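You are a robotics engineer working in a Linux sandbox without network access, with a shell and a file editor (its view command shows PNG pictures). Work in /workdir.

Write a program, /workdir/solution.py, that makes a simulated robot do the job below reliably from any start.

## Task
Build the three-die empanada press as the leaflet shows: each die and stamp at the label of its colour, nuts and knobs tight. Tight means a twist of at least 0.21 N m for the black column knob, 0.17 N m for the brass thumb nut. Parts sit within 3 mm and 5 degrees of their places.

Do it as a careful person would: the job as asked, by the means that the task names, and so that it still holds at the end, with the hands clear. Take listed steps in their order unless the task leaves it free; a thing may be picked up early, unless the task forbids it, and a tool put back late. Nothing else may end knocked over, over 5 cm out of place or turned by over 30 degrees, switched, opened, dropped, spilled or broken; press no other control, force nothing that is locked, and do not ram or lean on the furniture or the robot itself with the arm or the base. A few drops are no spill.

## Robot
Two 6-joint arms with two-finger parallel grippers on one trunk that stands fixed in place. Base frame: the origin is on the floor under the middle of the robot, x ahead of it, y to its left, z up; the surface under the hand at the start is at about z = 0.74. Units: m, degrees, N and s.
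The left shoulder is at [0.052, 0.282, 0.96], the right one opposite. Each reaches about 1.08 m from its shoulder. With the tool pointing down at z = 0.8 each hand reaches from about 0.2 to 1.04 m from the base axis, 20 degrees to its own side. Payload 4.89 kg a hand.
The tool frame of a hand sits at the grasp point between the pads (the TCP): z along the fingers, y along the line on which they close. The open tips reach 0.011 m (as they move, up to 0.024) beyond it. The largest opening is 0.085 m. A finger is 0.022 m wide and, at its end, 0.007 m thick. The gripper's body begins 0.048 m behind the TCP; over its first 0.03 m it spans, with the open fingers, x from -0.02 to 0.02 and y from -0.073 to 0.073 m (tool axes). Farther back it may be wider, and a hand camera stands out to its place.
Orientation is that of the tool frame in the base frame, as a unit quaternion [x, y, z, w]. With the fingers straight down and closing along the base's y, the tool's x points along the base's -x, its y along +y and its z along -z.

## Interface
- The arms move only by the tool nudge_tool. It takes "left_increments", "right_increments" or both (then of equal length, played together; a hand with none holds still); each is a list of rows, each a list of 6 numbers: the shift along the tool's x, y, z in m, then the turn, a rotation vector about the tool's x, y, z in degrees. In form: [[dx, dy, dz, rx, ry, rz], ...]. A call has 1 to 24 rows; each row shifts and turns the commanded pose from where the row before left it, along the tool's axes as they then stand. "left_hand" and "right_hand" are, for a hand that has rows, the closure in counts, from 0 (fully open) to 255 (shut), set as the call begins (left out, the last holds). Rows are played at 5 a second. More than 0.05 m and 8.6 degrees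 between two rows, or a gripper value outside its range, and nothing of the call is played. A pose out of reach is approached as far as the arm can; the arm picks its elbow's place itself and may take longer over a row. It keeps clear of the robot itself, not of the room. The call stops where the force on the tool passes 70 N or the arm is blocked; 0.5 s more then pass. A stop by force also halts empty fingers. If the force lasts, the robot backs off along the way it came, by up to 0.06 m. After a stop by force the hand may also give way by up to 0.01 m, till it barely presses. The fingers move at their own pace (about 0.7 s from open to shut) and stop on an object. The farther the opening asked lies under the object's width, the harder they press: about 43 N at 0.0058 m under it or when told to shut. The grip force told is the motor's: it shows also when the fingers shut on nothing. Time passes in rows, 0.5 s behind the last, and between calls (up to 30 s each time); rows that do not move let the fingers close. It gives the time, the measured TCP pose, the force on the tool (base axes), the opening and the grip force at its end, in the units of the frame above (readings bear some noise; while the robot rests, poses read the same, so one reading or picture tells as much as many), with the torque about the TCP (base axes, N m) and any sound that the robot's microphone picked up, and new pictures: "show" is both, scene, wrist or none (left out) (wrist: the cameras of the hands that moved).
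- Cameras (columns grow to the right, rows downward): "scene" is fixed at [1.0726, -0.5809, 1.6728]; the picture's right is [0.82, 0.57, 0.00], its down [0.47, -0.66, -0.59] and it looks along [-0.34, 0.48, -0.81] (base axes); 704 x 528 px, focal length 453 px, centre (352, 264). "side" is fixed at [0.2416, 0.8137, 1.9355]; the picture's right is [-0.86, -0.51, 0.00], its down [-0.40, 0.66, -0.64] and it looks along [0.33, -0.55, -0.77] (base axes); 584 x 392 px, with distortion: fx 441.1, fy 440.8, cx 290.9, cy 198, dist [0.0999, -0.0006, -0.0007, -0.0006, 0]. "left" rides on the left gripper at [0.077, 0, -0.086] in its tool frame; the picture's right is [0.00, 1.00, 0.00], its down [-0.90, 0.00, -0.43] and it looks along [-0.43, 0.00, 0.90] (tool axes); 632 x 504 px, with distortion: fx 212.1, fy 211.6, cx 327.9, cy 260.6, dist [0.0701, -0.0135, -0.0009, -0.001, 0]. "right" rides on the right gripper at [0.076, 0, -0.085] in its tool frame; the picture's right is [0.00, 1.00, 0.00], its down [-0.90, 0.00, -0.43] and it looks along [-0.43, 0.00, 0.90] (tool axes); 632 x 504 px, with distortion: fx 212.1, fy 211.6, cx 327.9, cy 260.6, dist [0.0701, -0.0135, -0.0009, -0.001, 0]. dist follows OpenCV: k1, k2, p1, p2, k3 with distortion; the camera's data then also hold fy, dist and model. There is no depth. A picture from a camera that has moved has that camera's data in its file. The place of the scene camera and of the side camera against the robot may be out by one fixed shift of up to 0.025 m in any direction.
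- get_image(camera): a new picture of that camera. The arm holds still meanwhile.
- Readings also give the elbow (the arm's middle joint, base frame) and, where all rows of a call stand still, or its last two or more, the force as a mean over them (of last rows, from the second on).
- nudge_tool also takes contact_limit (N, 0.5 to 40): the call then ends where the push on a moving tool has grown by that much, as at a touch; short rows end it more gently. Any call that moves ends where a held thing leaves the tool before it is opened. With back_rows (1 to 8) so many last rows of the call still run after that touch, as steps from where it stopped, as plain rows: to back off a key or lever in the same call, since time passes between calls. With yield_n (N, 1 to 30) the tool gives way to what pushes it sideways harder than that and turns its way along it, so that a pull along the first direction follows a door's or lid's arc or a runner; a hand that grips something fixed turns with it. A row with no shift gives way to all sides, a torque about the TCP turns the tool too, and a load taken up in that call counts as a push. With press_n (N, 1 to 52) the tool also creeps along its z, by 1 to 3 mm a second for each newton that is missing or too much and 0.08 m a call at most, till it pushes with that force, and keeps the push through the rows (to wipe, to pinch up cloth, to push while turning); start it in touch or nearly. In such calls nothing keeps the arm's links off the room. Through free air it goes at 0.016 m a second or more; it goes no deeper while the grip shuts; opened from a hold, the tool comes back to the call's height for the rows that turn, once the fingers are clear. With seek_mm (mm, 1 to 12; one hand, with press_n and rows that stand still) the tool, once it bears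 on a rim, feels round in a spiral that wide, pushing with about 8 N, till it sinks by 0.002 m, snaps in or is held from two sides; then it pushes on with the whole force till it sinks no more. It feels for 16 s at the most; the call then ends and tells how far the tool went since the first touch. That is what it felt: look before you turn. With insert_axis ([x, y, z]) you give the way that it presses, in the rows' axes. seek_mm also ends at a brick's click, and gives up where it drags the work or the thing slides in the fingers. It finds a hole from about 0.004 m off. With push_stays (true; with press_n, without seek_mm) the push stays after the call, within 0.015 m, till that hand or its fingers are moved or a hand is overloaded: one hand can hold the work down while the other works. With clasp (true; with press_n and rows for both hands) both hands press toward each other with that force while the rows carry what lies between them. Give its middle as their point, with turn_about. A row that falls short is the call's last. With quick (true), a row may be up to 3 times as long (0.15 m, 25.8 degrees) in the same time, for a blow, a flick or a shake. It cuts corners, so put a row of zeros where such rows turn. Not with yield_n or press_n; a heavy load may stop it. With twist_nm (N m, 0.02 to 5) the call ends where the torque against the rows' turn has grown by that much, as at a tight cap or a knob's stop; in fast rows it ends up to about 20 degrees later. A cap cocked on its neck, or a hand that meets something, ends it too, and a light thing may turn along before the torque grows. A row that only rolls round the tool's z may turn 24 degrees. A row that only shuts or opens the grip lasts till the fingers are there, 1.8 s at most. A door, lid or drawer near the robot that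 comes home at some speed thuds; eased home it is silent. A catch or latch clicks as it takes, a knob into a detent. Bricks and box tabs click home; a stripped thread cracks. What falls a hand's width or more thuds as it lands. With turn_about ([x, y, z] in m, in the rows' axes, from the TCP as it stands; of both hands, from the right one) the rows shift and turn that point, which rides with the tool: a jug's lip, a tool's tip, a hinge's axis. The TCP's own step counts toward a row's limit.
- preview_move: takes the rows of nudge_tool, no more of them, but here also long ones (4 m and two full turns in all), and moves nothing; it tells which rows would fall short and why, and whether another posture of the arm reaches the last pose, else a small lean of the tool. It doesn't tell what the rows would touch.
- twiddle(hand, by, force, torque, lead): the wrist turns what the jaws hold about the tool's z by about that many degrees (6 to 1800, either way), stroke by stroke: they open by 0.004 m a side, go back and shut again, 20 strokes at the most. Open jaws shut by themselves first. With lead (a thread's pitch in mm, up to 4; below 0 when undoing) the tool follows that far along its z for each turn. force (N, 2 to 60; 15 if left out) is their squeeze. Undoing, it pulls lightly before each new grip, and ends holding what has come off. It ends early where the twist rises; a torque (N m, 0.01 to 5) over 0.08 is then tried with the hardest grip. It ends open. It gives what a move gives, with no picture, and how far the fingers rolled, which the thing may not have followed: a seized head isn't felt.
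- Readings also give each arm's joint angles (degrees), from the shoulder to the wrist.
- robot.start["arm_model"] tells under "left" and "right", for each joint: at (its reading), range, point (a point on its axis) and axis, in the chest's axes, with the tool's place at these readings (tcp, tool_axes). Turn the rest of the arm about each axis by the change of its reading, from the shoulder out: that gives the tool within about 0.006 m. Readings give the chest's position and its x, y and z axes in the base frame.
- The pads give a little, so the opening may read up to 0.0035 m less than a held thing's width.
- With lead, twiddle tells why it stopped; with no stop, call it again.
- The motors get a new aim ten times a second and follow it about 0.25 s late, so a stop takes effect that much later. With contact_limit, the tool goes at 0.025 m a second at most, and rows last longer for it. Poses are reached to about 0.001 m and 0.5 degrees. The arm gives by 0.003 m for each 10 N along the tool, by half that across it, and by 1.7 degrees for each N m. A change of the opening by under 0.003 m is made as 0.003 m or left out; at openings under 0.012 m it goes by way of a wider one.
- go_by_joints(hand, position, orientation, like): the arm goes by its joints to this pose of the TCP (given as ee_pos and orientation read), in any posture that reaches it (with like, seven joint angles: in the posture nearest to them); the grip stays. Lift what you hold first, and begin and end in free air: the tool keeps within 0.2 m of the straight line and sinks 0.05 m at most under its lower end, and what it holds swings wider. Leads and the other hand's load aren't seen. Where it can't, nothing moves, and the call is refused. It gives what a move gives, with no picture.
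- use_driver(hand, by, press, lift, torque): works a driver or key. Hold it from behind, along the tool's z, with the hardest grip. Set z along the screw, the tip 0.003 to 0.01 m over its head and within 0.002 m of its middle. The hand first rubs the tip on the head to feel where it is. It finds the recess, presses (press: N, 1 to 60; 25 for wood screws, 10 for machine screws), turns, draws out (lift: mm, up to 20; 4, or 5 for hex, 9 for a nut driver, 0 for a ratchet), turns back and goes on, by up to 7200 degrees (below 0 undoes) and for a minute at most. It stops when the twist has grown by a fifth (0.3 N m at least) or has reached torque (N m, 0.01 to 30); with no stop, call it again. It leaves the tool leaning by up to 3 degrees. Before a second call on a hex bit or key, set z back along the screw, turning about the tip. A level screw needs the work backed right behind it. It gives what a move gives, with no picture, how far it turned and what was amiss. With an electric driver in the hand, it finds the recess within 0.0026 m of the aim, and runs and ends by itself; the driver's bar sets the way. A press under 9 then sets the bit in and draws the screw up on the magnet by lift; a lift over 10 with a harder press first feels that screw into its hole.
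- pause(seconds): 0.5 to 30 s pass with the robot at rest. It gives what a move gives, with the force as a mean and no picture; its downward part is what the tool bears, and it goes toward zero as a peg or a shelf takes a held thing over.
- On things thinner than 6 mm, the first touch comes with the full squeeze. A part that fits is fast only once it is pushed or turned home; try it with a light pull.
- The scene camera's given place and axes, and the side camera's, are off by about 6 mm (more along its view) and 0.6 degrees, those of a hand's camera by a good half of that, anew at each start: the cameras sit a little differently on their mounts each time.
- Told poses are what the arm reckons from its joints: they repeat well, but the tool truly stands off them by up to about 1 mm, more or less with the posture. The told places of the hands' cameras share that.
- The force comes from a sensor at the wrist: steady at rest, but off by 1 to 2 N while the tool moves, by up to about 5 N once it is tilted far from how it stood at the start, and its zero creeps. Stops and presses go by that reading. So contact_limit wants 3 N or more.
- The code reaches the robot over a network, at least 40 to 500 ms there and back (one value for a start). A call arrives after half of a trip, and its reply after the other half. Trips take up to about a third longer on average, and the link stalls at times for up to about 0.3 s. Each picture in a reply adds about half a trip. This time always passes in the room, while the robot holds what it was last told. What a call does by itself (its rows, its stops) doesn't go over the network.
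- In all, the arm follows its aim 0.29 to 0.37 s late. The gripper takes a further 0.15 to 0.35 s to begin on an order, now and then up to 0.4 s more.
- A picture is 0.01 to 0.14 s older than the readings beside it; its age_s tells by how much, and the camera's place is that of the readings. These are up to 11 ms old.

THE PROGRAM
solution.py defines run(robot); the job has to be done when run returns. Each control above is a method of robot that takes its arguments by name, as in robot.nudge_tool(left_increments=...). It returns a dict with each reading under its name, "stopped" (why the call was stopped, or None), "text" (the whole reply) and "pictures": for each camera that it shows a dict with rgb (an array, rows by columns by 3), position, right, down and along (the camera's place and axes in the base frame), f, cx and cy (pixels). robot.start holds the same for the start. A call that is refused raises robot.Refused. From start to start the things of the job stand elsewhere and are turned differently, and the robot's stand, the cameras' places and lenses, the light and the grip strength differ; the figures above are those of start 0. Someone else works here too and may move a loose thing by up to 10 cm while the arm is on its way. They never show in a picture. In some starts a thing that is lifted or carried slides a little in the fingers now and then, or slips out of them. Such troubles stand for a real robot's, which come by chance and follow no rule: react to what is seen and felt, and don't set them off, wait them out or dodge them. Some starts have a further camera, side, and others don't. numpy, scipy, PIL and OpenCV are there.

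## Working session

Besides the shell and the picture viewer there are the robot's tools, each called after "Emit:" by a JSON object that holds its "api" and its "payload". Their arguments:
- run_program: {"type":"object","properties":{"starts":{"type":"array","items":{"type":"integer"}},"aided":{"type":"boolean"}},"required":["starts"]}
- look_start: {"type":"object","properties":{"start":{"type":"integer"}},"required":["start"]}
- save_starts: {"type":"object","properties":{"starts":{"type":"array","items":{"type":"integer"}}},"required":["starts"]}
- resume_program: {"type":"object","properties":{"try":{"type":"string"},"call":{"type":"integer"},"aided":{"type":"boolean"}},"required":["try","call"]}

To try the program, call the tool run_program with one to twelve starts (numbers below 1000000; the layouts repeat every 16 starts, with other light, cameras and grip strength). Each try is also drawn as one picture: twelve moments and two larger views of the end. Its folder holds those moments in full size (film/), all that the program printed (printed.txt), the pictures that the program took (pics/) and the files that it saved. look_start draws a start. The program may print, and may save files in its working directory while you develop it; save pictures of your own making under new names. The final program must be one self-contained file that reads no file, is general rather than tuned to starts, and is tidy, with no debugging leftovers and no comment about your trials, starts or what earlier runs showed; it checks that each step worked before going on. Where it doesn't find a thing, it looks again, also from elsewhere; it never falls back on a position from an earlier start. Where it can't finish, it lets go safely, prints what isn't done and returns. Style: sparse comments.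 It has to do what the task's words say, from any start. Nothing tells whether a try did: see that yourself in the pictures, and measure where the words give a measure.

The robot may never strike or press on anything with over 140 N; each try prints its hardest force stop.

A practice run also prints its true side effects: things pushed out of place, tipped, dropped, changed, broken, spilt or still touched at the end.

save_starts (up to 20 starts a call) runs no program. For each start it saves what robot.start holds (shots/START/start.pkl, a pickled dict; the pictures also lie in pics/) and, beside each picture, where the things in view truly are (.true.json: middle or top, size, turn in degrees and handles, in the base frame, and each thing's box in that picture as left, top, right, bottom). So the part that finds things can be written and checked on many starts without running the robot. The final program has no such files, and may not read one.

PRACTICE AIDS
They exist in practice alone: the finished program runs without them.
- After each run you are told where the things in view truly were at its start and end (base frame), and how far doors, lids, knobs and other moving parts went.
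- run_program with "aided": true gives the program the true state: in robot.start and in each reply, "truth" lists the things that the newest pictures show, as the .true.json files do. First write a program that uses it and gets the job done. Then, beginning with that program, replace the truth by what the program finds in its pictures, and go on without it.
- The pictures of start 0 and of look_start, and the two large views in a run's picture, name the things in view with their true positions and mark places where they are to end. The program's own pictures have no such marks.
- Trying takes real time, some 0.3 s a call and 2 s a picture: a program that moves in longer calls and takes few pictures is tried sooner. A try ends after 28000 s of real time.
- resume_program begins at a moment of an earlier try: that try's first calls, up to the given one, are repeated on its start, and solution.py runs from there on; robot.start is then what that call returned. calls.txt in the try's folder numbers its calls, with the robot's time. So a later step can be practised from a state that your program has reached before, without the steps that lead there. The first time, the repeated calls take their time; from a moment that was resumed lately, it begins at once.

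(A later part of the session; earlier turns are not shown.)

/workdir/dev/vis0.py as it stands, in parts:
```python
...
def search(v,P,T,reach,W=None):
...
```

Emit:
{"api": "run_program", "payload": {"starts": [32,33,34,35,36,37,38,39,40,44,46,47]}}

```text
start 32: the program ran to its end; ended at 451 s after 148 calls; force stops 0; side effects: none; picture: runs/026_start32/film.png
truly, at the start (base frame, m): red empanada die middle [0.641, 0.282, 0.75], turned 66.0 degrees; ejector pad middle [0.69, 0.385, 0.746], turned -113.0 degrees; red flavour stamp middle [0.678, -0.203, 0.757], turned -96.0 degrees; yellow empanada die middle [0.819, 0.201, 0.75], turned -90.0 degrees; ejector pad middle [0.664, 0.489, 0.746], turned -178.0 degrees; yellow flavour stamp middle [0.661, -0.132, 0.757], turned -109.0 degrees; green empanada die middle [0.866, 0.427, 0.75], turned -62.0 degrees; ejector pad middle [0.829, 0.059, 0.746], turned -105.0 degrees; green flavour stamp middle [0.684, -0.329, 0.757], turned -7.0 degrees; crimping platen middle [0.733, 0.043, 0.763], turned -92.0 degrees; blue clamp bar middle [0.908, 0.304, 0.745], turned -9.0 degrees; return spring middle [0.791, 0.45, 0.767], turned 59.0 degrees; stop collar middle [0.879, -0.502, 0.744], turned 31.0 degrees; return spring middle [0.648, 0.539, 0.767], turned -130.0 degrees; stop collar middle [0.65, -0.412, 0.744], turned -113.0 degrees; black column knob middle [0.873, -0.345, 0.751], turned 14.0 degrees
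truly, at the end (base frame, m): red empanada die middle [0.93, 0.11, 0.768], turned -90.0 degrees; ejector pad middle [0.933, 0.03, 0.773], turned -90.0 degrees; red flavour stamp middle [0.678, -0.203, 0.757], turned -96.0 degrees; yellow empanada die middle [0.929, 0.03, 0.768], turned -90.0 degrees; ejector pad middle [0.933, 0.11, 0.773], turned -90.0 degrees; yellow flavour stamp middle [0.661, -0.132, 0.757], turned -109.0 degrees; green empanada die middle [0.93, -0.051, 0.768], turned -90.0 degrees; ejector pad middle [0.934, -0.051, 0.773], turned -90.0 degrees; green flavour stamp middle [0.684, -0.329, 0.757], turned -7.0 degrees; crimping platen middle [0.93, 0.029, 0.831], turned -90.0 degrees; blue clamp bar middle [0.908, 0.304, 0.745], turned -9.0 degrees; return spring middle [0.93, -0.115, 0.785], turned 59.0 degrees; stop collar middle [0.879, -0.502, 0.744], turned 31.0 degrees; return spring middle [0.929, 0.174, 0.785], turned -161.0 degrees; stop collar middle [0.65, -0.412, 0.744], turned -113.0 degrees; black column knob middle [0.873, -0.345, 0.751], turned 14.0 degrees
collar 1: no free way for the left arm
collar 1: the collar is not in sight
collar 1: the collar is not in sight
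collar 1: the collar is not in sight
collar 1: the collar is not in sight
collar 1: the collar is not in sight
collar 1: the collar is not in sight
collar 1: the collar is not in sight
not done: collar 1, collar 2, knob 1, knob 2, look at the platen, stamp 1, stamp 2, stamp 3, bar, nut 1, nut 2

start 33: the program ran to its end; ended at 1733 s after 586 calls; force stops 0; side effects: none; picture: runs/026_start33/film.png
truly, at the start (base frame, m): red empanada die middle [0.754, 0.375, 0.75], turned -84.0 degrees; ejector pad middle [0.885, 0.11, 0.746], turned 86.0 degrees; red flavour stamp middle [0.775, -0.259, 0.757], turned 58.0 degrees; yellow empanada die middle [0.778, 0.278, 0.75], turned -94.0 degrees; ejector pad middle [0.937, 0.472, 0.746], turned 96.0 degrees; yellow flavour stamp middle [0.744, -0.201, 0.757], turned 44.0 degrees; green empanada die middle [0.96, 0.351, 0.75], turned 16.0 degrees; ejector pad middle [0.7, 0.273, 0.746], turned -115.0 degrees; green flavour stamp middle [0.717, -0.264, 0.757], turned 162.0 degrees; crimping platen middle [0.74, 0.051, 0.763], turned -83.0 degrees; blue clamp bar middle [0.891, -0.053, 0.745], turned -74.0 degrees; return spring middle [0.933, 0.229, 0.767], turned -96.0 degrees; stop collar middle [0.834, -0.343, 0.744], turned -126.0 degrees; return spring middle [0.938, 0.286, 0.767], turned -61.0 degrees; stop collar middle [0.971, -0.219, 0.744], turned 61.0 degrees; black column knob middle [0.816, -0.402, 0.751], turned -35.0 degrees
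truly, at the end (base frame, m): red empanada die middle [0.98, 0.11, 0.768], turned -90.0 degrees; ejector pad middle [0.984, -0.051, 0.773], turned -90.0 degrees; red flavour stamp middle [0.98, 0.11, 0.818], turned 90.0 degrees; yellow empanada die middle [0.98, 0.03, 0.768], turned -91.0 degrees; ejector pad middle [0.983, 0.109, 0.773], turned -90.0 degrees; yellow flavour stamp middle [0.98, 0.03, 0.818], turned 90.0 degrees; green empanada die middle [0.98, -0.051, 0.768], turned -90.0 degrees; ejector pad middle [0.984, 0.029, 0.773], turned -91.0 degrees; green flavour stamp middle [0.98, -0.05, 0.818], turned 179.0 degrees; crimping platen middle [0.98, 0.03, 0.831], turned -90.0 degrees; blue clamp bar middle [0.98, 0.03, 0.84], turned 90.0 degrees; return spring middle [0.98, -0.115, 0.785], turned -112.0 degrees; stop collar middle [0.98, -0.115, 0.827], turned -122.0 degrees; return spring middle [0.98, 0.175, 0.785], turned -61.0 degrees; stop collar middle [0.98, 0.175, 0.828], turned 19.0 degrees; black column knob middle [0.98, 0.175, 0.844], turned -131.0 degrees
the press is built

start 34: the program ran to its end; ended at 2109 s after 576 calls; force stops 0; side effects: none; picture: runs/026_start34/film.png
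truly, at the start (base frame, m): red empanada die middle [0.71, 0.379, 0.75], turned -85.0 degrees; ejector pad middle [0.998, 0.494, 0.746], turned 146.0 degrees; red flavour stamp middle [0.7, -0.102, 0.757], turned 65.0 degrees; yellow empanada die middle [0.797, 0.254, 0.75], turned -55.0 degrees; ejector pad middle [0.677, 0.604, 0.746], turned -78.0 degrees; yellow flavour stamp middle [0.707, -0.047, 0.757], turned 177.0 degrees; green empanada die middle [0.853, 0.362, 0.75], turned -39.0 degrees; ejector pad middle [0.695, 0.483, 0.746], turned -58.0 degrees; green flavour stamp middle [0.792, -0.235, 0.757], turned -144.0 degrees; crimping platen middle [0.686, 0.158, 0.763], turned -90.0 degrees; blue clamp bar middle [0.872, -0.02, 0.745], turned -104.0 degrees; return spring middle [0.646, 0.541, 0.767], turned -13.0 degrees; stop collar middle [0.758, 0.017, 0.744], turned 25.0 degrees; return spring middle [0.903, 0.258, 0.767], turned -19.0 degrees; stop collar middle [0.898, -0.241, 0.744], turned -106.0 degrees; black column knob middle [0.872, -0.339, 0.751], turned 153.0 degrees
truly, at the end (base frame, m): red empanada die middle [0.98, 0.209, 0.768], turned -90.0 degrees; ejector pad middle [0.983, 0.13, 0.773], turned -90.0 degrees; red flavour stamp middle [1.046, 0.236, 0.753], turned 10.0 degrees; yellow empanada die middle [0.98, 0.13, 0.768], turned -90.0 degrees; ejector pad middle [0.984, 0.21, 0.773], turned -90.0 degrees; yellow flavour stamp middle [0.707, -0.047, 0.757], turned 177.0 degrees; green empanada die middle [0.98, 0.05, 0.768], turned -90.0 degrees; ejector pad middle [0.983, 0.05, 0.773], turned -91.0 degrees; green flavour stamp middle [0.792, -0.235, 0.757], turned -144.0 degrees; crimping platen middle [0.981, 0.129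, 0.831], turned -90.0 degrees; blue clamp bar middle [0.872, -0.02, 0.745], turned -104.0 degrees; return spring middle [0.98, 0.275, 0.785], turned -43.0 degrees; stop collar middle [0.98, 0.275, 0.828], turned 39.0 degrees; return spring middle [0.979, -0.015, 0.785], turned -34.0 degrees; stop collar middle [0.98, -0.016, 0.827], turned -91.0 degrees; black column knob middle [0.98, 0.275, 0.844], turned 10.0 degrees
die 3: the green die slipped out of the left hand
die 3: the green die has slid too far in the fingers
die 2: the yellow die slipped out of the left hand
pad 2: the pad slipped out of the left hand
knob 1: the knob slipped out of the right hand
knob 1: the knob slipped out of the right hand
stamp 1: the red stamp slipped out of the left hand
stamp 1: no hand gets at the red stamp as it lies
stamp 1: no hand gets at the red stamp as it lies
stamp 1: no hand gets at the red stamp as it lies
stamp 1: no hand gets at the red stamp as it lies
stamp 1: no hand gets at the red stamp as it lies
stamp 1: no hand gets at the red stamp as it lies
stamp 1: no hand gets at the red stamp as it lies
not done: stamp 1, stamp 2, stamp 3, bar, nut 1, nut 2

start 35: the program ran to its end; ended at 1549 s after 486 calls; force stops 0; side effects: none; picture: runs/026_start35/film.png
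truly, at the start (base frame, m): red empanada die middle [0.661, 0.243, 0.75], turned -95.0 degrees; ejector pad middle [0.966, 0.368, 0.746], turned -155.0 degrees; red flavour stamp middle [0.706, -0.283, 0.757], turned -180.0 degrees; yellow empanada die middle [0.802, 0.131, 0.75], turned -88.0 degrees; ejector pad middle [0.773, 0.223, 0.746], turned 58.0 degrees; yellow flavour stamp middle [0.631, -0.294, 0.757], turned -100.0 degrees; green empanada die middle [0.986, 0.263, 0.75], turned 33.0 degrees; ejector pad middle [0.653, 0.526, 0.746], turned 103.0 degrees; green flavour stamp middle [0.694, -0.353, 0.757], turned 132.0 degrees; crimping platen middle [0.637, -0.004, 0.763], turned -94.0 degrees; blue clamp bar middle [0.768, -0.145, 0.745], turned -74.0 degrees; return spring middle [0.853, 0.46, 0.767], turned 160.0 degrees; stop collar middle [0.781, -0.396, 0.744], turned -105.0 degrees; return spring middle [0.765, 0.447, 0.767], turned 81.0 degrees; stop collar middle [0.841, -0.16, 0.744], turned 74.0 degrees; black column knob middle [0.836, -0.446, 0.751], turned 135.0 degrees
truly, at the end (base frame, m): red empanada die middle [0.93, 0.06, 0.768], turned -90.0 degrees; ejector pad middle [0.932, -0.019, 0.773], turned -93.0 degrees; red flavour stamp middle [0.93, 0.06, 0.818], turned -176.0 degrees; yellow empanada die middle [0.93, -0.02, 0.768], turned -90.0 degrees; ejector pad middle [0.933, -0.1, 0.773], turned -90.0 degrees; yellow flavour stamp middle [0.93, -0.019, 0.818], turned -90.0 degrees; green empanada die middle [0.93, -0.1, 0.768], turned -90.0 degrees; ejector pad middle [0.934, 0.06, 0.773], turned -90.0 degrees; green flavour stamp middle [0.93, -0.1, 0.818], turned -177.0 degrees; crimping platen middle [0.93, -0.02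, 0.831], turned -90.0 degrees; blue clamp bar middle [0.931, -0.02, 0.84], turned -90.0 degrees; return spring middle [0.93, 0.125, 0.785], turned 146.0 degrees; stop collar middle [0.93, -0.165, 0.827], turned -97.0 degrees; return spring middle [0.93, -0.165, 0.785], turned 81.0 degrees; stop collar middle [0.93, 0.124, 0.828], turned 87.0 degrees; black column knob middle [0.93, -0.165, 0.842], turned 58.0 degrees
the press is built

start 36: the program ran to its end; ended at 1953 s after 596 calls; force stops 0; side effects: none; picture: runs/026_start36/film.png
truly, at the start (base frame, m): red empanada die middle [0.691, 0.326, 0.75], turned -72.0 degrees; ejector pad middle [0.829, 0.509, 0.746], turned 169.0 degrees; red flavour stamp middle [0.734, -0.192, 0.757], turned 23.0 degrees; yellow empanada die middle [0.78, 0.358, 0.75], turned -73.0 degrees; ejector pad middle [0.725, 0.579, 0.746], turned -130.0 degrees; yellow flavour stamp middle [0.717, -0.136, 0.757], turned -108.0 degrees; green empanada die middle [0.9, 0.303, 0.75], turned 93.0 degrees; ejector pad middle [0.689, 0.502, 0.746], turned 116.0 degrees; green flavour stamp middle [0.701, -0.291, 0.757], turned -89.0 degrees; crimping platen middle [0.735, 0.084, 0.763], turned 101.0 degrees; blue clamp bar middle [0.854, 0.002, 0.745], turned -74.0 degrees; return spring middle [0.955, 0.394, 0.767], turned -126.0 degrees; stop collar middle [0.939, -0.196, 0.744], turned -137.0 degrees; return spring middle [0.759, 0.465, 0.767], turned 158.0 degrees; stop collar middle [0.811, -0.335, 0.744], turned -174.0 degrees; black column knob middle [0.792, -0.244, 0.751], turned -48.0 degrees
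truly, at the end (base frame, m): red empanada die middle [0.98, 0.16, 0.768], turned -90.0 degrees; ejector pad middle [0.983, 0.079, 0.773], turned -90.0 degrees; red flavour stamp middle [0.98, 0.16, 0.818], turned 0.0 degrees; yellow empanada die middle [0.98, 0.08, 0.768], turned -90.0 degrees; ejector pad middle [0.983, 0.159, 0.773], turned -90.0 degrees; yellow flavour stamp middle [0.98, 0.08, 0.818], turned -90.0 degrees; green empanada die middle [0.98, 0.0, 0.768], turned -90.0 degrees; ejector pad middle [0.983, 0.0, 0.773], turned -88.0 degrees; green flavour stamp middle [0.98, 0.0, 0.818], turned -90.0 degrees; crimping platen middle [0.98, 0.08, 0.831], turned -90.0 degrees; blue clamp bar middle [0.98, 0.08, 0.84], turned -90.0 degrees; return spring middle [0.982, -0.065, 0.785], turned 62.0 degrees; stop collar middle [0.979, 0.225, 0.828], turned -121.0 degrees; return spring middle [0.98, 0.226, 0.785], turned 144.0 degrees; stop collar middle [0.98, -0.065, 0.827], turned -159.0 degrees; black column knob middle [0.98, 0.225, 0.844], turned -40.0 degrees
spring 2: the spring slipped out of the left hand
the press is built

start 37: the program ran to its end; ended at 1673 s after 508 calls; force stops 0; side effects: none; picture: runs/026_start37/film.png
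truly, at the start (base frame, m): red empanada die middle [0.663, 0.246, 0.75], turned 73.0 degrees; ejector pad middle [0.788, 0.482, 0.746], turned 29.0 degrees; red flavour stamp middle [0.637, -0.215, 0.757], turned 48.0 degrees; yellow empanada die middle [0.738, 0.274, 0.75], turned 89.0 degrees; ejector pad middle [0.817, 0.279, 0.746], turned 85.0 degrees; yellow flavour stamp middle [0.706, -0.252, 0.757], turned -124.0 degrees; green empanada die middle [0.846, 0.189, 0.75], turned -133.0 degrees; ejector pad middle [0.879, 0.376, 0.746], turned 136.0 degrees; green flavour stamp middle [0.681, -0.306, 0.757], turned 16.0 degrees; crimping platen middle [0.652, -0.02, 0.763], turned -90.0 degrees; blue clamp bar middle [0.804, -0.048, 0.745], turned -108.0 degrees; return spring middle [0.789, 0.343, 0.767], turned 17.0 degrees; stop collar middle [0.87, -0.329, 0.744], turned 52.0 degrees; return spring middle [0.637, 0.481, 0.767], turned -172.0 degrees; stop collar middle [0.811, -0.179, 0.744], turned 2.0 degrees; black column knob middle [0.659, -0.362, 0.751], turned -128.0 degrees
truly, at the end (base frame, m): red empanada die middle [0.93, 0.06, 0.768], turned -90.0 degrees; ejector pad middle [0.933, 0.06, 0.773], turned -91.0 degrees; red flavour stamp middle [0.93, 0.059, 0.818], turned 87.0 degrees; yellow empanada die middle [0.93, -0.021, 0.768], turned -90.0 degrees; ejector pad middle [0.934, -0.1, 0.773], turned -90.0 degrees; yellow flavour stamp middle [0.93, -0.021, 0.818], turned -93.0 degrees; green empanada die middle [0.93, -0.1, 0.768], turned -90.0 degrees; ejector pad middle [0.933, -0.02, 0.773], turned -91.0 degrees; green flavour stamp middle [0.93, -0.1, 0.818], turned 2.0 degrees; crimping platen middle [0.93, -0.021, 0.831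], turned -90.0 degrees; blue clamp bar middle [0.931, -0.021, 0.84], turned -90.0 degrees; return spring middle [0.931, -0.164, 0.785], turned -12.0 degrees; stop collar middle [0.93, -0.165, 0.827], turned 66.0 degrees; return spring middle [0.93, 0.124, 0.785], turned 155.0 degrees; stop collar middle [0.93, 0.125, 0.828], turned 17.0 degrees; black column knob middle [0.93, 0.125, 0.844], turned -125.0 degrees
the press is built

start 38: the program ran to its end; ended at 2465 s after 758 calls; force stops 0; side effects: none; picture: runs/026_start38/film.png
truly, at the start (base frame, m): red empanada die middle [0.712, 0.432, 0.75], turned -48.0 degrees; ejector pad middle [0.719, 0.547, 0.746], turned 120.0 degrees; red flavour stamp middle [0.653, -0.111, 0.757], turned 39.0 degrees; yellow empanada die middle [0.766, 0.326, 0.75], turned -83.0 degrees; ejector pad middle [0.808, 0.491, 0.746], turned -85.0 degrees; yellow flavour stamp middle [0.768, -0.231, 0.757], turned 52.0 degrees; green empanada die middle [0.893, 0.283, 0.75], turned -84.0 degrees; ejector pad middle [0.797, 0.224, 0.746], turned 155.0 degrees; green flavour stamp middle [0.793, -0.331, 0.757], turned -89.0 degrees; crimping platen middle [0.704, 0.101, 0.763], turned -89.0 degrees; blue clamp bar middle [0.769, -0.032, 0.745], turned -88.0 degrees; return spring middle [0.846, 0.354, 0.767], turned 75.0 degrees; stop collar middle [0.855, 0.059, 0.744], turned 108.0 degrees; return spring middle [0.84, 0.135, 0.767], turned -2.0 degrees; stop collar middle [0.844, -0.145, 0.744], turned 48.0 degrees; black column knob middle [0.68, -0.284, 0.751], turned -108.0 degrees
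truly, at the end (base frame, m): red empanada die middle [0.98, 0.11, 0.768], turned -90.0 degrees; ejector pad middle [0.984, 0.11, 0.773], turned -90.0 degrees; red flavour stamp middle [0.98, 0.11, 0.818], turned 91.0 degrees; yellow empanada die middle [0.979, 0.03, 0.768], turned -90.0 degrees; ejector pad middle [0.983, 0.03, 0.773], turned -90.0 degrees; yellow flavour stamp middle [0.98, 0.03, 0.818], turned 90.0 degrees; green empanada die middle [0.98, -0.05, 0.768], turned -90.0 degrees; ejector pad middle [0.983, -0.05, 0.773], turned -91.0 degrees; green flavour stamp middle [0.98, -0.05, 0.818], turned -90.0 degrees; crimping platen middle [0.98, 0.03, 0.831], turned -90.0 degrees; blue clamp bar middle [0.98, 0.03, 0.84], turned -90.0 degrees; return spring middle [0.98, 0.175, 0.785], turned 60.0 degrees; stop collar middle [0.98, 0.175, 0.828], turned 107.0 degrees; return spring middle [0.979, -0.116, 0.785], turned -16.0 degrees; stop collar middle [0.98, -0.115, 0.827], turned 51.0 degrees; black column knob middle [0.98, 0.175, 0.844], turned -96.0 degrees
platen: the platen has slid too far in the fingers
platen: the platen has slid too far in the fingers
platen: the platen has slid too far in the fingers
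platen: the platen has slid too far in the fingers
platen: the platen has slid too far in the fingers
platen: the platen has slid too far in the fingers
platen: the platen has slid too far in the fingers
the press is built

start 39: the program ran to its end; ended at 6610 s after 1451 calls; force stops 0; side effects: none; picture: runs/026_start39/film.png
truly, at the start (base frame, m): red empanada die middle [0.639, 0.24, 0.75], turned -39.0 degrees; ejector pad middle [0.793, 0.327, 0.746], turned -145.0 degrees; red flavour stamp middle [0.684, -0.232, 0.757], turned 86.0 degrees; yellow empanada die middle [0.738, 0.105, 0.75], turned -106.0 degrees; ejector pad middle [0.765, 0.015, 0.746], turned -87.0 degrees; yellow flavour stamp middle [0.733, -0.306, 0.757], turned -57.0 degrees; green empanada die middle [0.768, 0.213, 0.75], turned 25.0 degrees; ejector pad middle [0.827, 0.395, 0.746], turned 12.0 degrees; green flavour stamp middle [0.677, -0.31, 0.757], turned 106.0 degrees; crimping platen middle [0.649, -0.027, 0.763], turned -87.0 degrees; blue clamp bar middle [0.812, -0.152, 0.745], turned 90.0 degrees; return spring middle [0.859, 0.321, 0.767], turned 153.0 degrees; stop collar middle [0.91, -0.375, 0.744], turned -56.0 degrees; return spring middle [0.718, 0.351, 0.767], turned 108.0 degrees; stop collar middle [0.839, -0.003, 0.744], turned 132.0 degrees; black column knob middle [0.811, -0.459, 0.751], turned -127.0 degrees
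truly, at the end (base frame, m): red empanada die middle [0.93, 0.06, 0.768], turned -90.0 degrees; ejector pad middle [0.932, -0.019, 0.773], turned -93.0 degrees; red flavour stamp middle [0.93, 0.06, 0.818], turned 90.0 degrees; yellow empanada die middle [0.93, -0.02, 0.768], turned -90.0 degrees; ejector pad middle [0.934, -0.1, 0.773], turned -90.0 degrees; yellow flavour stamp middle [0.93, -0.02, 0.818], turned 1.0 degrees; green empanada die middle [0.93, -0.1, 0.768], turned -90.0 degrees; ejector pad middle [0.933, 0.059, 0.773], turned -90.0 degrees; green flavour stamp middle [0.931, -0.1, 0.818], turned 90.0 degrees; crimping platen middle [0.93, -0.02, 0.831], turned -90.0 degrees; blue clamp bar middle [0.812, -0.152, 0.745], turned 90.0 degrees; return spring middle [0.931, -0.165, 0.785], turned 124.0 degrees; stop collar middle [0.93, -0.165, 0.827], turned -50.0 degrees; return spring middle [0.93, 0.124, 0.785], turned 92.0 degrees; stop collar middle [0.93, 0.125, 0.828], turned 132.0 degrees; black column knob middle [0.93, -0.165, 0.842], turned 151.0 degrees
platen: the platen has slid too far in the fingers
platen: the platen has slid too far in the fingers
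platen: the platen has slid too far in the fingers
platen: the platen slipped out of the left hand
bar: the bar could not be taken
bar: the bar could not be taken
bar: the bar could not be taken
bar: the bar could not be taken
bar: the bar could not be taken
bar: the bar could not be taken
bar: the bar could not be taken
bar: the bar could not be taken
not done: bar, nut 1, nut 2

start 40: the program ran to its end; ended at 1877 s after 534 calls; force stops 0; side effects: none; picture: runs/026_start40/film.png
truly, at the start (base frame, m): red empanada die middle [0.645, 0.327, 0.75], turned 74.0 degrees; ejector pad middle [0.862, 0.553, 0.746], turned 24.0 degrees; red flavour stamp middle [0.621, -0.131, 0.757], turned 19.0 degrees; yellow empanada die middle [0.755, 0.365, 0.75], turned -141.0 degrees; ejector pad middle [0.689, 0.557, 0.746], turned -132.0 degrees; yellow flavour stamp middle [0.789, -0.237, 0.757], turned -172.0 degrees; green empanada die middle [0.941, 0.447, 0.75], turned 59.0 degrees; ejector pad middle [0.796, 0.473, 0.746], turned 42.0 degrees; green flavour stamp middle [0.623, -0.32, 0.757], turned 137.0 degrees; crimping platen middle [0.67, 0.082, 0.763], turned -86.0 degrees; blue clamp bar middle [0.788, 0.184, 0.745], turned 58.0 degrees; return spring middle [0.712, 0.633, 0.767], turned 66.0 degrees; stop collar middle [0.623, -0.416, 0.744], turned -20.0 degrees; return spring middle [0.84, 0.334, 0.767], turned -139.0 degrees; stop collar middle [0.832, -0.07, 0.744], turned 62.0 degrees; black column knob middle [0.828, -0.299, 0.751], turned -94.0 degrees
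truly, at the end (base frame, m): red empanada die middle [0.93, 0.16, 0.768], turned -90.0 degrees; ejector pad middle [0.934, 0.08, 0.773], turned -90.0 degrees; red flavour stamp middle [0.93, 0.16, 0.818], turned 0.0 degrees; yellow empanada die middle [0.93, 0.079, 0.768], turned -90.0 degrees; ejector pad middle [0.934, 0.159, 0.773], turned -90.0 degrees; yellow flavour stamp middle [0.93, 0.081, 0.818], turned -180.0 degrees; green empanada die middle [0.93, 0.0, 0.768], turned -90.0 degrees; ejector pad middle [0.933, -0.001, 0.773], turned -90.0 degrees; green flavour stamp middle [0.93, 0.0, 0.818], turned 179.0 degrees; crimping platen middle [0.93, 0.08, 0.831], turned -90.0 degrees; blue clamp bar middle [0.93, 0.081, 0.84], turned 90.0 degrees; return spring middle [0.93, 0.224, 0.785], turned 36.0 degrees; stop collar middle [0.93, -0.066, 0.827], turned 1.0 degrees; return spring middle [0.928, -0.066, 0.785], turned -48.0 degrees; stop collar middle [0.93, 0.225, 0.828], turned 77.0 degrees; black column knob middle [0.93, 0.225, 0.844], turned -84.0 degrees
the press is built

start 44: the program ran to its end; ended at 1809 s after 583 calls; force stops 0; side effects: none; picture: runs/026_start44/film.png
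truly, at the start (base frame, m): red empanada die middle [0.639, 0.205, 0.75], turned -92.0 degrees; ejector pad middle [0.835, -0.007, 0.746], turned -88.0 degrees; red flavour stamp middle [0.661, -0.261, 0.757], turned 121.0 degrees; yellow empanada die middle [0.758, 0.143, 0.75], turned -76.0 degrees; ejector pad middle [0.615, 0.364, 0.746], turned -88.0 degrees; yellow flavour stamp middle [0.767, -0.364, 0.757], turned 140.0 degrees; green empanada die middle [0.89, 0.308, 0.75], turned 77.0 degrees; ejector pad middle [0.728, 0.427, 0.746], turned -127.0 degrees; green flavour stamp middle [0.646, -0.364, 0.757], turned -175.0 degrees; crimping platen middle [0.666, -0.054, 0.763], turned -93.0 degrees; blue clamp bar middle [0.757, -0.097, 0.745], turned 105.0 degrees; return spring middle [0.875, 0.219, 0.767], turned 78.0 degrees; stop collar middle [0.638, -0.518, 0.744], turned 94.0 degrees; return spring middle [0.824, 0.118, 0.767], turned 28.0 degrees; stop collar middle [0.829, -0.447, 0.744], turned -73.0 degrees; black column knob middle [0.699, -0.42, 0.751], turned -90.0 degrees
truly, at the end (base frame, m): ejector pad middle [0.933, -0.151, 0.773], turned -90.0 degrees; red flavour stamp middle [0.931, 0.01, 0.818], turned 91.0 degrees; yellow empanada die middle [0.93, -0.07, 0.768], turned -90.0 degrees; ejector pad middle [0.934, -0.07, 0.773], turned -90.0 degrees; yellow flavour stamp middle [0.93, -0.07, 0.818], turned -177.0 degrees; green empanada die middle [0.93, -0.15, 0.768], turned -90.0 degrees; green flavour stamp middle [0.93, -0.15, 0.818], turned 180.0 degrees; crimping platen middle [0.93, -0.07, 0.831], turned -90.0 degrees; blue clamp bar middle [0.93, -0.069, 0.84], turned 90.0 degrees; return spring middle [0.931, 0.075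, 0.785], turned 78.0 degrees; stop collar middle [0.93, -0.215, 0.827], turned 111.0 degrees; return spring middle [0.93, -0.215, 0.785], turned 13.0 degrees; stop collar middle [0.93, 0.074, 0.828], turned -24.0 degrees; black column knob middle [0.93, 0.075, 0.844], turned -87.0 degrees; brass thumb nut middle [0.93, -0.03, 0.854], turned 99.0 degrees; black column knob middle [0.93, -0.215, 0.842], turned 77.0 degrees
knob 2: the knob slipped out of the right hand
bar: the bar slipped out of the right hand
the press is built

start 46: the program ran to its end; ended at 1761 s after 656 calls; force stops 0; side effects: none; picture: runs/026_start46/film.png
truly, at the start (base frame, m): red empanada die middle [0.737, 0.329, 0.75], turned -68.0 degrees; ejector pad middle [0.862, 0.32, 0.746], turned -123.0 degrees; red flavour stamp middle [0.842, -0.209, 0.757], turned -147.0 degrees; yellow empanada die middle [0.961, 0.392, 0.75], turned -109.0 degrees; ejector pad middle [0.916, 0.132, 0.746], turned -147.0 degrees; yellow flavour stamp middle [0.731, -0.18, 0.757], turned -12.0 degrees; green empanada die middle [0.795, 0.442, 0.75], turned 34.0 degrees; ejector pad middle [0.938, 0.51, 0.746], turned -32.0 degrees; green flavour stamp middle [0.734, -0.234, 0.757], turned 120.0 degrees; crimping platen middle [0.732, 0.092, 0.763], turned -93.0 degrees; blue clamp bar middle [0.891, -0.013, 0.745], turned -90.0 degrees; return spring middle [0.84, 0.522, 0.767], turned -79.0 degrees; stop collar middle [0.955, -0.251, 0.744], turned 169.0 degrees; return spring middle [0.717, 0.484, 0.767], turned -90.0 degrees; stop collar middle [0.945, -0.188, 0.744], turned -13.0 degrees; black column knob middle [0.908, -0.302, 0.751], turned -102.0 degrees
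truly, at the end (base frame, m): red empanada die middle [1.03, 0.159, 0.768], turned -90.0 degrees; ejector pad middle [1.033, 0.079, 0.773], turned -90.0 degrees; red flavour stamp middle [1.03, 0.159, 0.818], turned -92.0 degrees; yellow empanada die middle [1.03, 0.08, 0.768], turned -90.0 degrees; ejector pad middle [1.033, 0.0, 0.773], turned -89.0 degrees; yellow flavour stamp middle [1.03, 0.08, 0.818], turned 0.0 degrees; green empanada die middle [1.03, 0.0, 0.768], turned -90.0 degrees; ejector pad middle [1.033, 0.159, 0.773], turned -91.0 degrees; green flavour stamp middle [1.03, 0.0, 0.818], turned 180.0 degrees; crimping platen middle [1.03, 0.079, 0.831], turned -90.0 degrees; blue clamp bar middle [1.03, 0.079, 0.84], turned -90.0 degrees; return spring middle [1.031, 0.225, 0.785], turned -94.0 degrees; stop collar middle [1.03, -0.065, 0.827], turned 160.0 degrees; return spring middle [1.029, -0.066, 0.785], turned -120.0 degrees; stop collar middle [1.03, 0.225, 0.828], turned -5.0 degrees; black column knob middle [1.03, -0.065, 0.843], turned -173.0 degrees
the press is built

start 47: the program ran to its end; ended at 1754 s after 532 calls; force stops 0; side effects: none; picture: runs/026_start47/film.png
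truly, at the start (base frame, m): red empanada die middle [0.714, 0.347, 0.75], turned -167.0 degrees; ejector pad middle [0.948, 0.32, 0.746], turned -133.0 degrees; red flavour stamp middle [0.706, -0.238, 0.757], turned -135.0 degrees; yellow empanada die middle [0.727, 0.181, 0.75], turned -84.0 degrees; ejector pad middle [0.777, 0.055, 0.746], turned 68.0 degrees; yellow flavour stamp middle [0.66, -0.361, 0.757], turned 46.0 degrees; green empanada die middle [0.815, 0.139, 0.75], turned -90.0 degrees; ejector pad middle [0.972, 0.192, 0.746], turned 130.0 degrees; green flavour stamp middle [0.725, -0.404, 0.757], turned -50.0 degrees; crimping platen middle [0.632, -0.091, 0.763], turned -91.0 degrees; blue clamp bar middle [0.796, -0.13, 0.745], turned 92.0 degrees; return spring middle [0.799, 0.372, 0.767], turned 60.0 degrees; stop collar middle [0.698, -0.09, 0.744], turned -160.0 degrees; return spring middle [0.75, 0.257, 0.767], turned -38.0 degrees; stop collar middle [0.796, -0.273, 0.744], turned -33.0 degrees; black column knob middle [0.892, -0.352, 0.751], turned 75.0 degrees
truly, at the end (base frame, m): red empanada die middle [0.93, 0.01, 0.768], turned -90.0 degrees; ejector pad middle [0.934, 0.009, 0.773], turned -90.0 degrees; red flavour stamp middle [0.93, 0.009, 0.818], turned -90.0 degrees; yellow empanada die middle [0.93, -0.071, 0.768], turned -90.0 degrees; ejector pad middle [0.934, -0.15, 0.773], turned -90.0 degrees; yellow flavour stamp middle [0.93, -0.071, 0.818], turned 91.0 degrees; green empanada die middle [0.93, -0.15, 0.768], turned -90.0 degrees; ejector pad middle [0.934, -0.071, 0.773], turned -91.0 degrees; green flavour stamp middle [0.93, -0.151, 0.818], turned 0.0 degrees; crimping platen middle [0.931, -0.071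, 0.831], turned -90.0 degrees; blue clamp bar middle [0.931, -0.071, 0.84], turned 90.0 degrees; return spring middle [0.931, 0.075, 0.785], turned 42.0 degrees; stop collar middle [0.93, 0.074, 0.828], turned -144.0 degrees; return spring middle [0.93, -0.215, 0.785], turned -68.0 degrees; stop collar middle [0.93, -0.215, 0.827], turned -42.0 degrees; black column knob middle [0.93, 0.075, 0.844], turned 72.0 degrees
die 3: the green die slipped out of the right hand
the press is built
```

```bash
cd /workdir; grep -n "TROUBLE" -B8 runs/026_start32/log.txt | head -24 | cut -c1-200; echo; grep "platen" runs/026_start38/log.txt | grep -v "^[0-9]*  *!" | head -24 | cut -c1-150; echo; grep "hold platen\|TROUBLE platen" runs/026_start39/log.txt | cut -c1-150; awk '/DONE stamp 3/{f=1} f' runs/026_start39/log.txt | head -14 | cut -c1-150; grep -h "hold platen" runs/026_start{33,34,35,36,37,40,44,46,47}/log.txt
```

```text
76-139 427 refit platen [0.033 0.103] -0.14 0.77 210
77-142 433 grasp platen [0.16 0.36 -0] 5.60 23.10
78-143 437 hold platen [7.2 2 -0.9] [-0.2 -2.9 -8.2] 0.13 0.72 166
79-144 443 hold platen [0.52 0.06 0.03] [0.07 -0.35 -0.48] 0.73 0.73 181
80-147 448 down 0.32 [0.17 -0.646] [1.2 -2.5 -0.8]
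81-148 450 inspect platen [0.2 -0.71 0] 0.29 0.20 0.77 155
82-148 450 DONE platen cpu 70
83-148 450 plan collar (left,(0.00,0.00),1.50,45,180) -30 direct
84:148 450 TROUBLE collar 1 no free way for the left arm
85:148 450 TROUBLE collar 1 the collar is not in sight
86:148 450 TROUBLE collar 1 the collar is not in sight
87:148 450 TROUBLE collar 1 the collar is not in sight
88:148 450 TROUBLE collar 1 the collar is not in sight
89:148 450 TROUBLE collar 1 the collar is not in sight
90:148 450 TROUBLE collar 1 the collar is not in sight
91:148 450 TROUBLE collar 1 the collar is not in sight

142 408 plan platen (left,(-20.00,35.00),22,45,180) 60 direct
144 419 refit platen [0.372 -0.388] 0.01 0.82 210
147 425 grasp platen [0.15 0.23 0.1] 5.50 22.10
148 429 hold platen [8.8 3.2 -0.9] [0.1 -4.2 -10.3] 0.19 0.79 170
148 429 TROUBLE platen the platen has slid too far in the fingers
159 474 identify platen [879.2 220.8 763] 5 1.49 [879 220.7 740.5] 0.53
159 474 plan platen (left,(-20.00,35.00),22,45,180) 60 direct
160 497 refit platen [0.51 -0.474] -0.09 0.83 211
163 503 grasp platen [0.14 -0.52 -0] 5.50 21.90
164 507 hold platen [10.8 3.3 -1.2] [0.4 -4.7 -11.4] 0.11 0.78 169
164 507 TROUBLE platen the platen has slid too far in the fingers
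175 552 identify platen [879.3 219.1 763] 5 1.49 [879.3 219.2 740.3] 0.35
175 552 plan platen (left,(-20.00,35.00),22,45,180) 60 direct
176 570 refit platen [0.286 -0.009] -0.14 0.82 213
179 576 grasp platen [-0.02 0.47 -0.4] 5.50 21.70
180 580 hold platen [10.5 3.3 -1.5] [0.2 -4.7 -11.2] 0.12 0.79 170
180 580 TROUBLE platen the platen has slid too far in the fingers
191 626 identify platen [879.4 220.3 763] 5 1.46 [879.4 220.4 740.6] 0.29
191 626 right platen 0.29 left 0.00 0.29 [820 220 736] 0.00
192 644 refit platen [0.053 -0.3] -0.03 0.73 281
195 650 grasp platen [0.15 0.39 0.24] 5.30 22.30
198 657 plan platen (left,(-20.00,35.00),22,45,180) 60 direct
199 662 refit platen [-0.814 -0.257] 0.34 0.80 211
202 668 grasp platen [-0.01 -0.26 -0.1] 5.50 21.40

121 380 hold platen [8.8 -2.2 -1.1] [-0 -4.1 10.3] 0.09 0.66 187
121 380 TROUBLE platen the platen has slid too far in the fingers
167 593 hold platen [10.8 2.3 -1.9] [0.1 -7.4 -10.2] 0.22 0.79 219
167 593 TROUBLE platen the platen has slid too far in the fingers
183 671 hold platen [9.8 2.6 -1.1] [0.1 -5 -11.2] 0.14 0.77 173
183 671 TROUBLE platen the platen has slid too far in the fingers
217 832 TROUBLE platen the platen slipped out of the left hand
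230 896 hold platen [4.5 0.5 -0.9] [0.2 1.2 6.5] 0.15 0.72 207
231 901 hold platen [-0.09 0.24 0.67] [0.4 -0.19 0.36] 0.71 0.71 194
450 1564 DONE stamp 3 cpu 228
450 1564 plan bar (right,(-60.00,0.00),1.50,45,180) 0 direct
451 1570 refit bar [-0.46 0.607] -0.01 0.72 90
459 1601 identify bar [813.5 -150.7 744.5] 5 1.57 [812.9 -151.4 739.8] 0.36
459 1601 plan bar (right,(-60.00,0.00),1.50,45,180) 0 direct
460 1612 refit bar [-0.064 0.881] 0.14 0.69 90
468 1642 identify bar [813.4 -150.8 744.5] 5 1.57 [812.9 -150.8 739.9] 0.45
468 1642 plan bar (right,(-60.00,0.00),1.50,45,180) 0 direct
469 1654 refit bar [0.255 0.271] 0.10 0.68 90
477 1685 identify bar [813.5 -151 744.5] 5 1.57 [812.9 -151.4 739.8] 0.35
477 1685 plan bar (right,(-60.00,0.00),1.50,45,180) 0 direct
478 1699 refit bar [0.129 0.567] 0.26 0.70 90
486 1730 identify bar [813.5 -150.8 744.5] 5 1.57 [812.9 -151 740.1] 0.81
486 1730 plan bar (right,(-60.00,0.00),1.50,45,180) 0 direct
141 430 hold platen [-0.01 -0.56 0.85] [0.23 0.27 0.09] 0.75 0.75 198
234 813 hold platen [-7.4 -2.8 -2.1] [0.3 3.8 -8.5] 0.18 0.69 95
235 819 hold platen [-1 -0.3 0.3] [-0.4 1.1 -1.4] 0.64 0.64 164
128 402 hold platen [0.48 -0.12 -0.27] [0.47 -0.66 0.29] 0.67 0.67 202
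203 697 hold platen [9.4 2.5 -1.4] [0.6 -5.1 -11.2] 0.19 0.75 229
204 703 hold platen [-0.23 -0.07 0.36] [0.12 -0.19 -0.15] 0.78 0.78 216
148 502 hold platen [0.22 -0.24 0.66] [0.24 -0.15 0.42] 0.71 0.71 209
174 639 hold platen [0.1 0.2 1.3] [0.33 -0.01 -0.12] 0.70 0.70 211
135 423 hold platen [0.15 -0.61 0.04] [0.01 -0.55 0.27] 0.69 0.69 208
117 347 hold platen [0.37 0.46 0.35] [0.28 0.67 -0.06] 0.83 0.83 109
167 556 hold platen [0.24 0.55 0.78] [0.47 0.06 0.14] 0.66 0.66 183
```

```bash
cd /workdir; for s in 34 36 44 47; do echo == $s; grep "TROUBLE\|identify\| right " runs/026_start$s/log.txt | grep -v "^[0-9]*  *!" | grep -v "platen right\|cal right\|stroke right" | head -24 | cut -c1-150; done; grep -h "DONE nut 2" runs/026*/log.txt
```

```text
== 34
43 174 TROUBLE die 3 the green die slipped out of the left hand
53 215 identify green die [833.6 349.8 749.3] 5 1.73 [834.6 349.6 758.7] 179.78
53 215 right green die 179.78 left 0.12 44.83 [820 370 777.3] 90.00
71 286 identify green die [813.8 363.9 773.3] 5 1.51 [812.3 345.3 776.7] 89.86
71 286 right green die 89.86 left 0.13 37.36 [820 370 739.3] 0.00
87 346 TROUBLE die 3 the green die has slid too far in the fingers
99 388 identify green die [880.4 161 749.3] 5 1.84 [881.5 160.9 738.4] 0.66
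123 465 TROUBLE die 2 the yellow die slipped out of the left hand
131 500 identify yellow die [770 238.9 749.3] 5 1.79 [770.4 238.8 738.8] 0.56
167 606 TROUBLE pad 2 the pad slipped out of the left hand
177 647 identify pad [928 378.4 745.3] 5 1.67 [929.3 378 738.1] 0.60
262 899 TROUBLE knob 1 the knob slipped out of the right hand
270 935 identify knob [906.4 -386.9 752.3] 5 1.40 [906.4 -387.3 762.8] 179.43
270 935 right knob 179.43 right 0.87 38.00 [790 -380 758.2] 90.00
275 954 TROUBLE knob 1 the knob slipped out of the right hand
286 1000 identify knob [905.5 -394.4 745.3] 5 1.51 [908.4 -377.9 755.7] 90.76
286 1000 right knob 90.76 right 0.29 38.26 [790 -380 739.3] 0.00
464 1602 TROUBLE stamp 1 the red stamp slipped out of the left hand
472 1632 identify red stamp [980.6 209.7 816.3] 5 0.52 [955.7 211.2 805.1] 71.08
492 1725 identify red stamp [1045 226 759.3] 5 1.62 [1043 253 746.7] 78.55
492 1725 TROUBLE stamp 1 no hand gets at the red stamp as it lies
500 1759 identify red stamp [978.3 211.5 822.3] 5 0.67 [963.5 197.3 791.4] 72.03
505 1781 identify red stamp [1045 236.5 769.3] 5 1.56 [1043 253 746.5] 78.81
505 1781 TROUBLE stamp 1 no hand gets at the red stamp as it lies
== 36
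129 394 TROUBLE spring 2 the spring slipped out of the left hand
140 439 identify spring [1012 340.5 745.3] 5 1.31 [1028 336.1 749.1] 89.38
140 439 right spring 89.38 left 0.13 36.88 [820 340 739.3] 0.00
150 484 identify spring [1015 338.8 745.3] 5 1.34 [974.2 349.2 748.8] 89.27
150 484 right spring 89.27 left 0.13 15.73 [820 340 750.4] 90.00
169 560 identify spring [795.1 356.5 745.3] 5 1.30 [818.6 339 748.2] 89.45
169 560 right spring 89.45 left 0.23 44.45 [820 340 739.3] 0.00
180 615 identify spring [786.5 360.3 752.3] 5 1.30 [822.3 342.7 748.5] 89.14
180 615 right spring 89.14 left 0.23 44.14 [820 340 739.3] 0.00
== 44
238 746 TROUBLE knob 2 the knob slipped out of the right hand
249 794 identify knob [739.9 -543.6 750.8] 5 1.56 [739.6 -544.1 740.3] 0.59
402 1266 TROUBLE bar the bar slipped out of the right hand
410 1298 identify bar [774.1 -50.1 744.8] 5 1.65 [773.5 -50.8 740.8] 0.33
== 47
59 232 TROUBLE die 3 the green die slipped out of the right hand
69 272 identify green die [807.7 148.4 750] 5 1.84 [807.5 148 739.5] 0.27
397 1291 identify bar [798.5 -130 745] 5 1.65 [797.8 -130.2 740.9] 0.66
585 1728 DONE nut 2 cpu 86
485 1544 DONE nut 2 cpu 96
595 1949 DONE nut 2 cpu 121
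507 1668 DONE nut 2 cpu 95
757 2461 DONE nut 2 cpu 342
533 1872 DONE nut 2 cpu 136
582 1804 DONE nut 2 cpu 111
655 1756 DONE nut 2 cpu 64
531 1749 DONE nut 2 cpu 119
```

```bash
cd /workdir/runs; for d in 026_*; do echo $d $(stat -c %y $d/solution.py | cut -c12-19) $(stat -c %y $d/v/001.png | cut -c12-19) $(stat -c %y $d/log.txt | cut -c12-19) $(stat -c %y $d/film.png | cut -c12-19) $(ls $d/v/*.png | wc -l) $(wc -l < $d/calls.txt); done; python3 - <<'E'
import os,glob
d='026_start35'
fs=sorted(glob.glob(d+'/v/*.png'));print([(f[-7:-4],round(os.path.getmtime(f)-os.path.getmtime(fs[0]))) for f in fs[::6]])
E
grep -v "^[0-9]*  *!" 026_start39/log.txt | awk '/DONE stamp 3/{f=1} f' | head -3; grep -c neighbour 026_*/log.txt; grep -h neighbour 026_*/log.txt | awk '{print $4,$5,$6}' | sort | uniq -c | sort -rn | head; nproc; uptime
```

```text
026_start32 18:14:30 18:14:37 18:27:24 00:00:00 54 148
026_start33 18:14:23 18:14:29 18:58:54 00:00:00 94 586
026_start34 18:13:35 18:13:41 18:58:58 00:00:00 233 576
026_start35 18:14:33 18:14:40 18:54:28 00:00:00 87 486
026_start36 18:13:31 18:13:37 19:03:37 00:00:00 129 596
026_start37 18:12:49 18:12:53 18:55:47 00:00:00 97 508
026_start38 18:13:32 18:13:37 19:16:58 00:00:00 203 758
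026_start39 18:14:27 18:14:34 20:41:41 00:00:00 1138 1451
026_start40 18:12:48 18:12:53 19:00:29 00:00:00 122 534
026_start44 18:13:35 18:13:40 19:02:32 00:00:00 105 583
026_start46 18:12:45 18:12:51 19:00:55 00:00:00 87 656
026_start47 18:12:47 18:12:52 18:58:48 00:00:00 113 532
[('001', 0), ('007', 30), ('017', 67), ('034', 305), ('058', 412), ('082', 496), ('108', 573), ('128', 648), ('147', 720), ('226', 1022), ('302', 1348), ('317', 1398), ('331', 1447), ('343', 1495), ('420', 1934)]
450 1564 DONE stamp 3 cpu 228
450 1564 plan bar (right,(-60.00,0.00),1.50,45,180) 0 direct
451 1570 refit bar [-0.46 0.607] -0.01 0.72 90
026_start32/log.txt:0
026_start33/log.txt:0
026_start34/log.txt:0
026_start35/log.txt:0
026_start36/log.txt:0
026_start37/log.txt:0
026_start38/log.txt:0
026_start39/log.txt:0
026_start40/log.txt:0
026_start44/log.txt:0
026_start46/log.txt:0
026_start47/log.txt:0
2
 20:48:21 up  8:22,  0 users,  load average: 0.49, 0.31, 0.22
```

```bash
cd /workdir/runs; sed -n '/TROUBLE spring 2/,/DONE spring 2/p' 026_start36/log.txt | grep -v "^[0-9]*  *!" | cut -c1-130; for d in 026_* 023_*; do grep -h "plan platen\|grasp platen\|hold platen" $d/log.txt | head -3 | awk '{printf "%s | ", $0}' | sed 's/[0-9]* [0-9]* plan platen//; s/[0-9]* [0-9]* grasp platen \[[^]]*\]//; s/[0-9]* [0-9]* hold platen \[[^]]*\]//'; echo $d; done; grep -h refit 026_*/log.txt | python3 -c "
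import sys,re,numpy as np,collections
D=collections.defaultdict(list)
for l in sys.stdin:
    m=re.search(r'(\w+) \[(.*)\] (\S+) (\S+) (\d+)',l);D[m[1]].append(float(m[4]))
for k,v in D.items(): print(k,len(v),np.sort(v)[:8],np.median(v))
"
```

```text
129 394 TROUBLE spring 2 the spring slipped out of the left hand
140 439 identify spring [1012 340.5 745.3] 5 1.31 [1028 336.1 749.1] 89.38
140 439 right spring 89.38 left 0.13 36.88 [820 340 739.3] 0.00
141 448 refit spring [-0.938 -0.134] 0.45 0.42 40
150 484 identify spring [1015 338.8 745.3] 5 1.34 [974.2 349.2 748.8] 89.27
150 484 right spring 89.27 left 0.13 15.73 [820 340 750.4] 90.00
151 493 refit spring [-0.452 0.616] 0.30 0.63 52
154 499 grasp spring [-0.51 0.01 -0.4] 22.80 41.80
169 560 identify spring [795.1 356.5 745.3] 5 1.30 [818.6 339 748.2] 89.45
169 560 right spring 89.45 left 0.23 44.45 [820 340 739.3] 0.00
170 568 refit spring [1.5 1.8] 3.76 0.48 40
180 615 identify spring [786.5 360.3 752.3] 5 1.30 [822.3 342.7 748.5] 89.14
180 615 right spring 89.14 left 0.23 44.14 [820 340 739.3] 0.00
181 624 refit spring [-0.696 -1.042] -2.15 0.59 40
184 631 grasp spring [-0.06 0.78 0.07] 22.80 41.50
188 643 plan spring (left,(0.00,0.00),33,45,180) -15 direct
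189 650 refit spring [-1.039 0.192] 0.00 0.78 46
192 656 grasp spring [0.08 0.19 0.07] 21.60 41.80
193 661 hold spring [-0.09 0.26 -0.16] [-0.07 1 0] 0.67 0.67 38
196 670 down 1.00 [0.533 -0.302] [0.6 -3.2 1.4]
197 672 inspect spring [1.4 -0.4 -1.2] 1.36 -0.00 0.57 45
197 672 DONE spring 2 cpu 91
 (left,(-20.00,35.00),22,45,180) 60 direct |  5.60 23.10 |  [-0.2 -2.9 -8.2] 0.13 0.72 166 | 026_start32
 (right,(3.00,-40.00),22,45,180) 85 direct |  5.50 29.40 |  [0.23 0.27 0.09] 0.75 0.75 198 | 026_start33
 (left,(20.00,-35.00),22,45,180) 60 direct |  5.50 25.70 |  [0.3 3.8 -8.5] 0.18 0.69 95 | 026_start34
 (left,(3.00,-40.00),22,45,180) 85 direct |  5.70 22.80 |  [0.47 -0.66 0.29] 0.67 0.67 202 | 026_start35
 (left,(-20.00,35.00),22,22,180) 60 direct |  5.60 40.80 |  [0.6 -5.1 -11.2] 0.19 0.75 229 | 026_start36
 (left,(3.00,-40.00),22,45,180) 85 direct |  5.40 27.20 |  [0.24 -0.15 0.42] 0.71 0.71 209 | 026_start37
 (left,(-20.00,35.00),22,45,180) 60 direct |  5.50 22.10 |  [0.1 -4.2 -10.3] 0.19 0.79 170 | 026_start38
 (right,(-20.00,-35.00),22,45,180) 120 direct |  5.60 25.90 |  [-0 -4.1 10.3] 0.09 0.66 187 | 026_start39
 (right,(-3.00,-40.00),22,45,180) 95 direct |  5.60 23.90 |  [0.33 -0.01 -0.12] 0.70 0.70 211 | 026_start40
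 (left,(-3.00,40.00),22,45,180) 85 direct |  5.60 25.00 |  [0.01 -0.55 0.27] 0.69 0.69 208 | 026_start44
 (left,(20.00,-35.00),22,45,180) 60 direct |  5.50 35.40 |  [0.28 0.67 -0.06] 0.83 0.83 109 | 026_start46
 (right,(-20.00,-35.00),22,45,180) 120 direct |  5.60 42.40 |  [0.47 0.06 0.14] 0.66 0.66 183 | 026_start47
 (right,(3.00,-40.00),22,45,180) 85 direct |  5.70 31.40 |  [0.07 0.24 0.16] 0.72 0.72 214 | 023_start17
 (left,(3.00,-40.00),22,45,180) 85 direct |  5.60 26.00 |  [-0.1 1 0.5] 0.25 0.25 204 | 023_start19
023_start20
 (left,(3.00,-40.00),22,45,180) 85 direct |  5.60 21.50 |  [0.48 0.48 0.74] 0.64 0.64 213 | 023_start21
023_start22
 (right,(-20.00,-35.00),22,45,180) 120 direct |  5.70 19.60 |  [-0.2 -1.1 0.1] 0.13 0.13 190 | 023_start23
 (right,(-3.00,-40.00),22,45,180) 95 direct |  5.50 43.50 |  [0.2 0.22 -0.02] 0.65 0.65 210 | 023_start24
 (right,(3.00,40.00),22,45,180) 95 direct |  5.50 28.60 |  [-0.38 -0.15 -0.21] 0.74 0.74 189 | 023_start25
 (left,(3.00,-40.00),22,45,180) 85 direct |  5.70 32.30 |  [0.42 0.09 0.41] 0.73 0.73 207 | 023_start26
 (left,(20.00,-35.00),22,45,180) 60 direct |  5.50 28.50 |  [0.34 -0.08 -0.07] 0.72 0.72 114 | 023_start27
023_start28
023_start31
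die 52 [0.1  0.57 0.6  0.75 0.76 0.78 0.8  0.82] 0.87
pad 46 [0.   0.68 0.69 0.72 0.75 0.76 0.76 0.76] 0.875
spring 31 [0.42 0.48 0.48 0.56 0.58 0.59 0.62 0.62] 0.76
platen 38 [0.05 0.17 0.2  0.21 0.22 0.24 0.57 0.64] 0.755
collar 24 [0.04 0.91 0.91 0.92 0.93 0.93 0.94 0.94] 0.955
knob 28 [0.72 0.74 0.77 0.79 0.81 0.81 0.81 0.83] 0.865
stamp 62 [0.51 0.54 0.54 0.55 0.6  0.61 0.61 0.61] 0.7849999999999999
bar 123 [0.65 0.65 0.65 0.65 0.65 0.66 0.66 0.66] 0.69
nut 18 [0.82 0.82 0.82 0.82 0.83 0.83 0.84 0.86] 0.86
```

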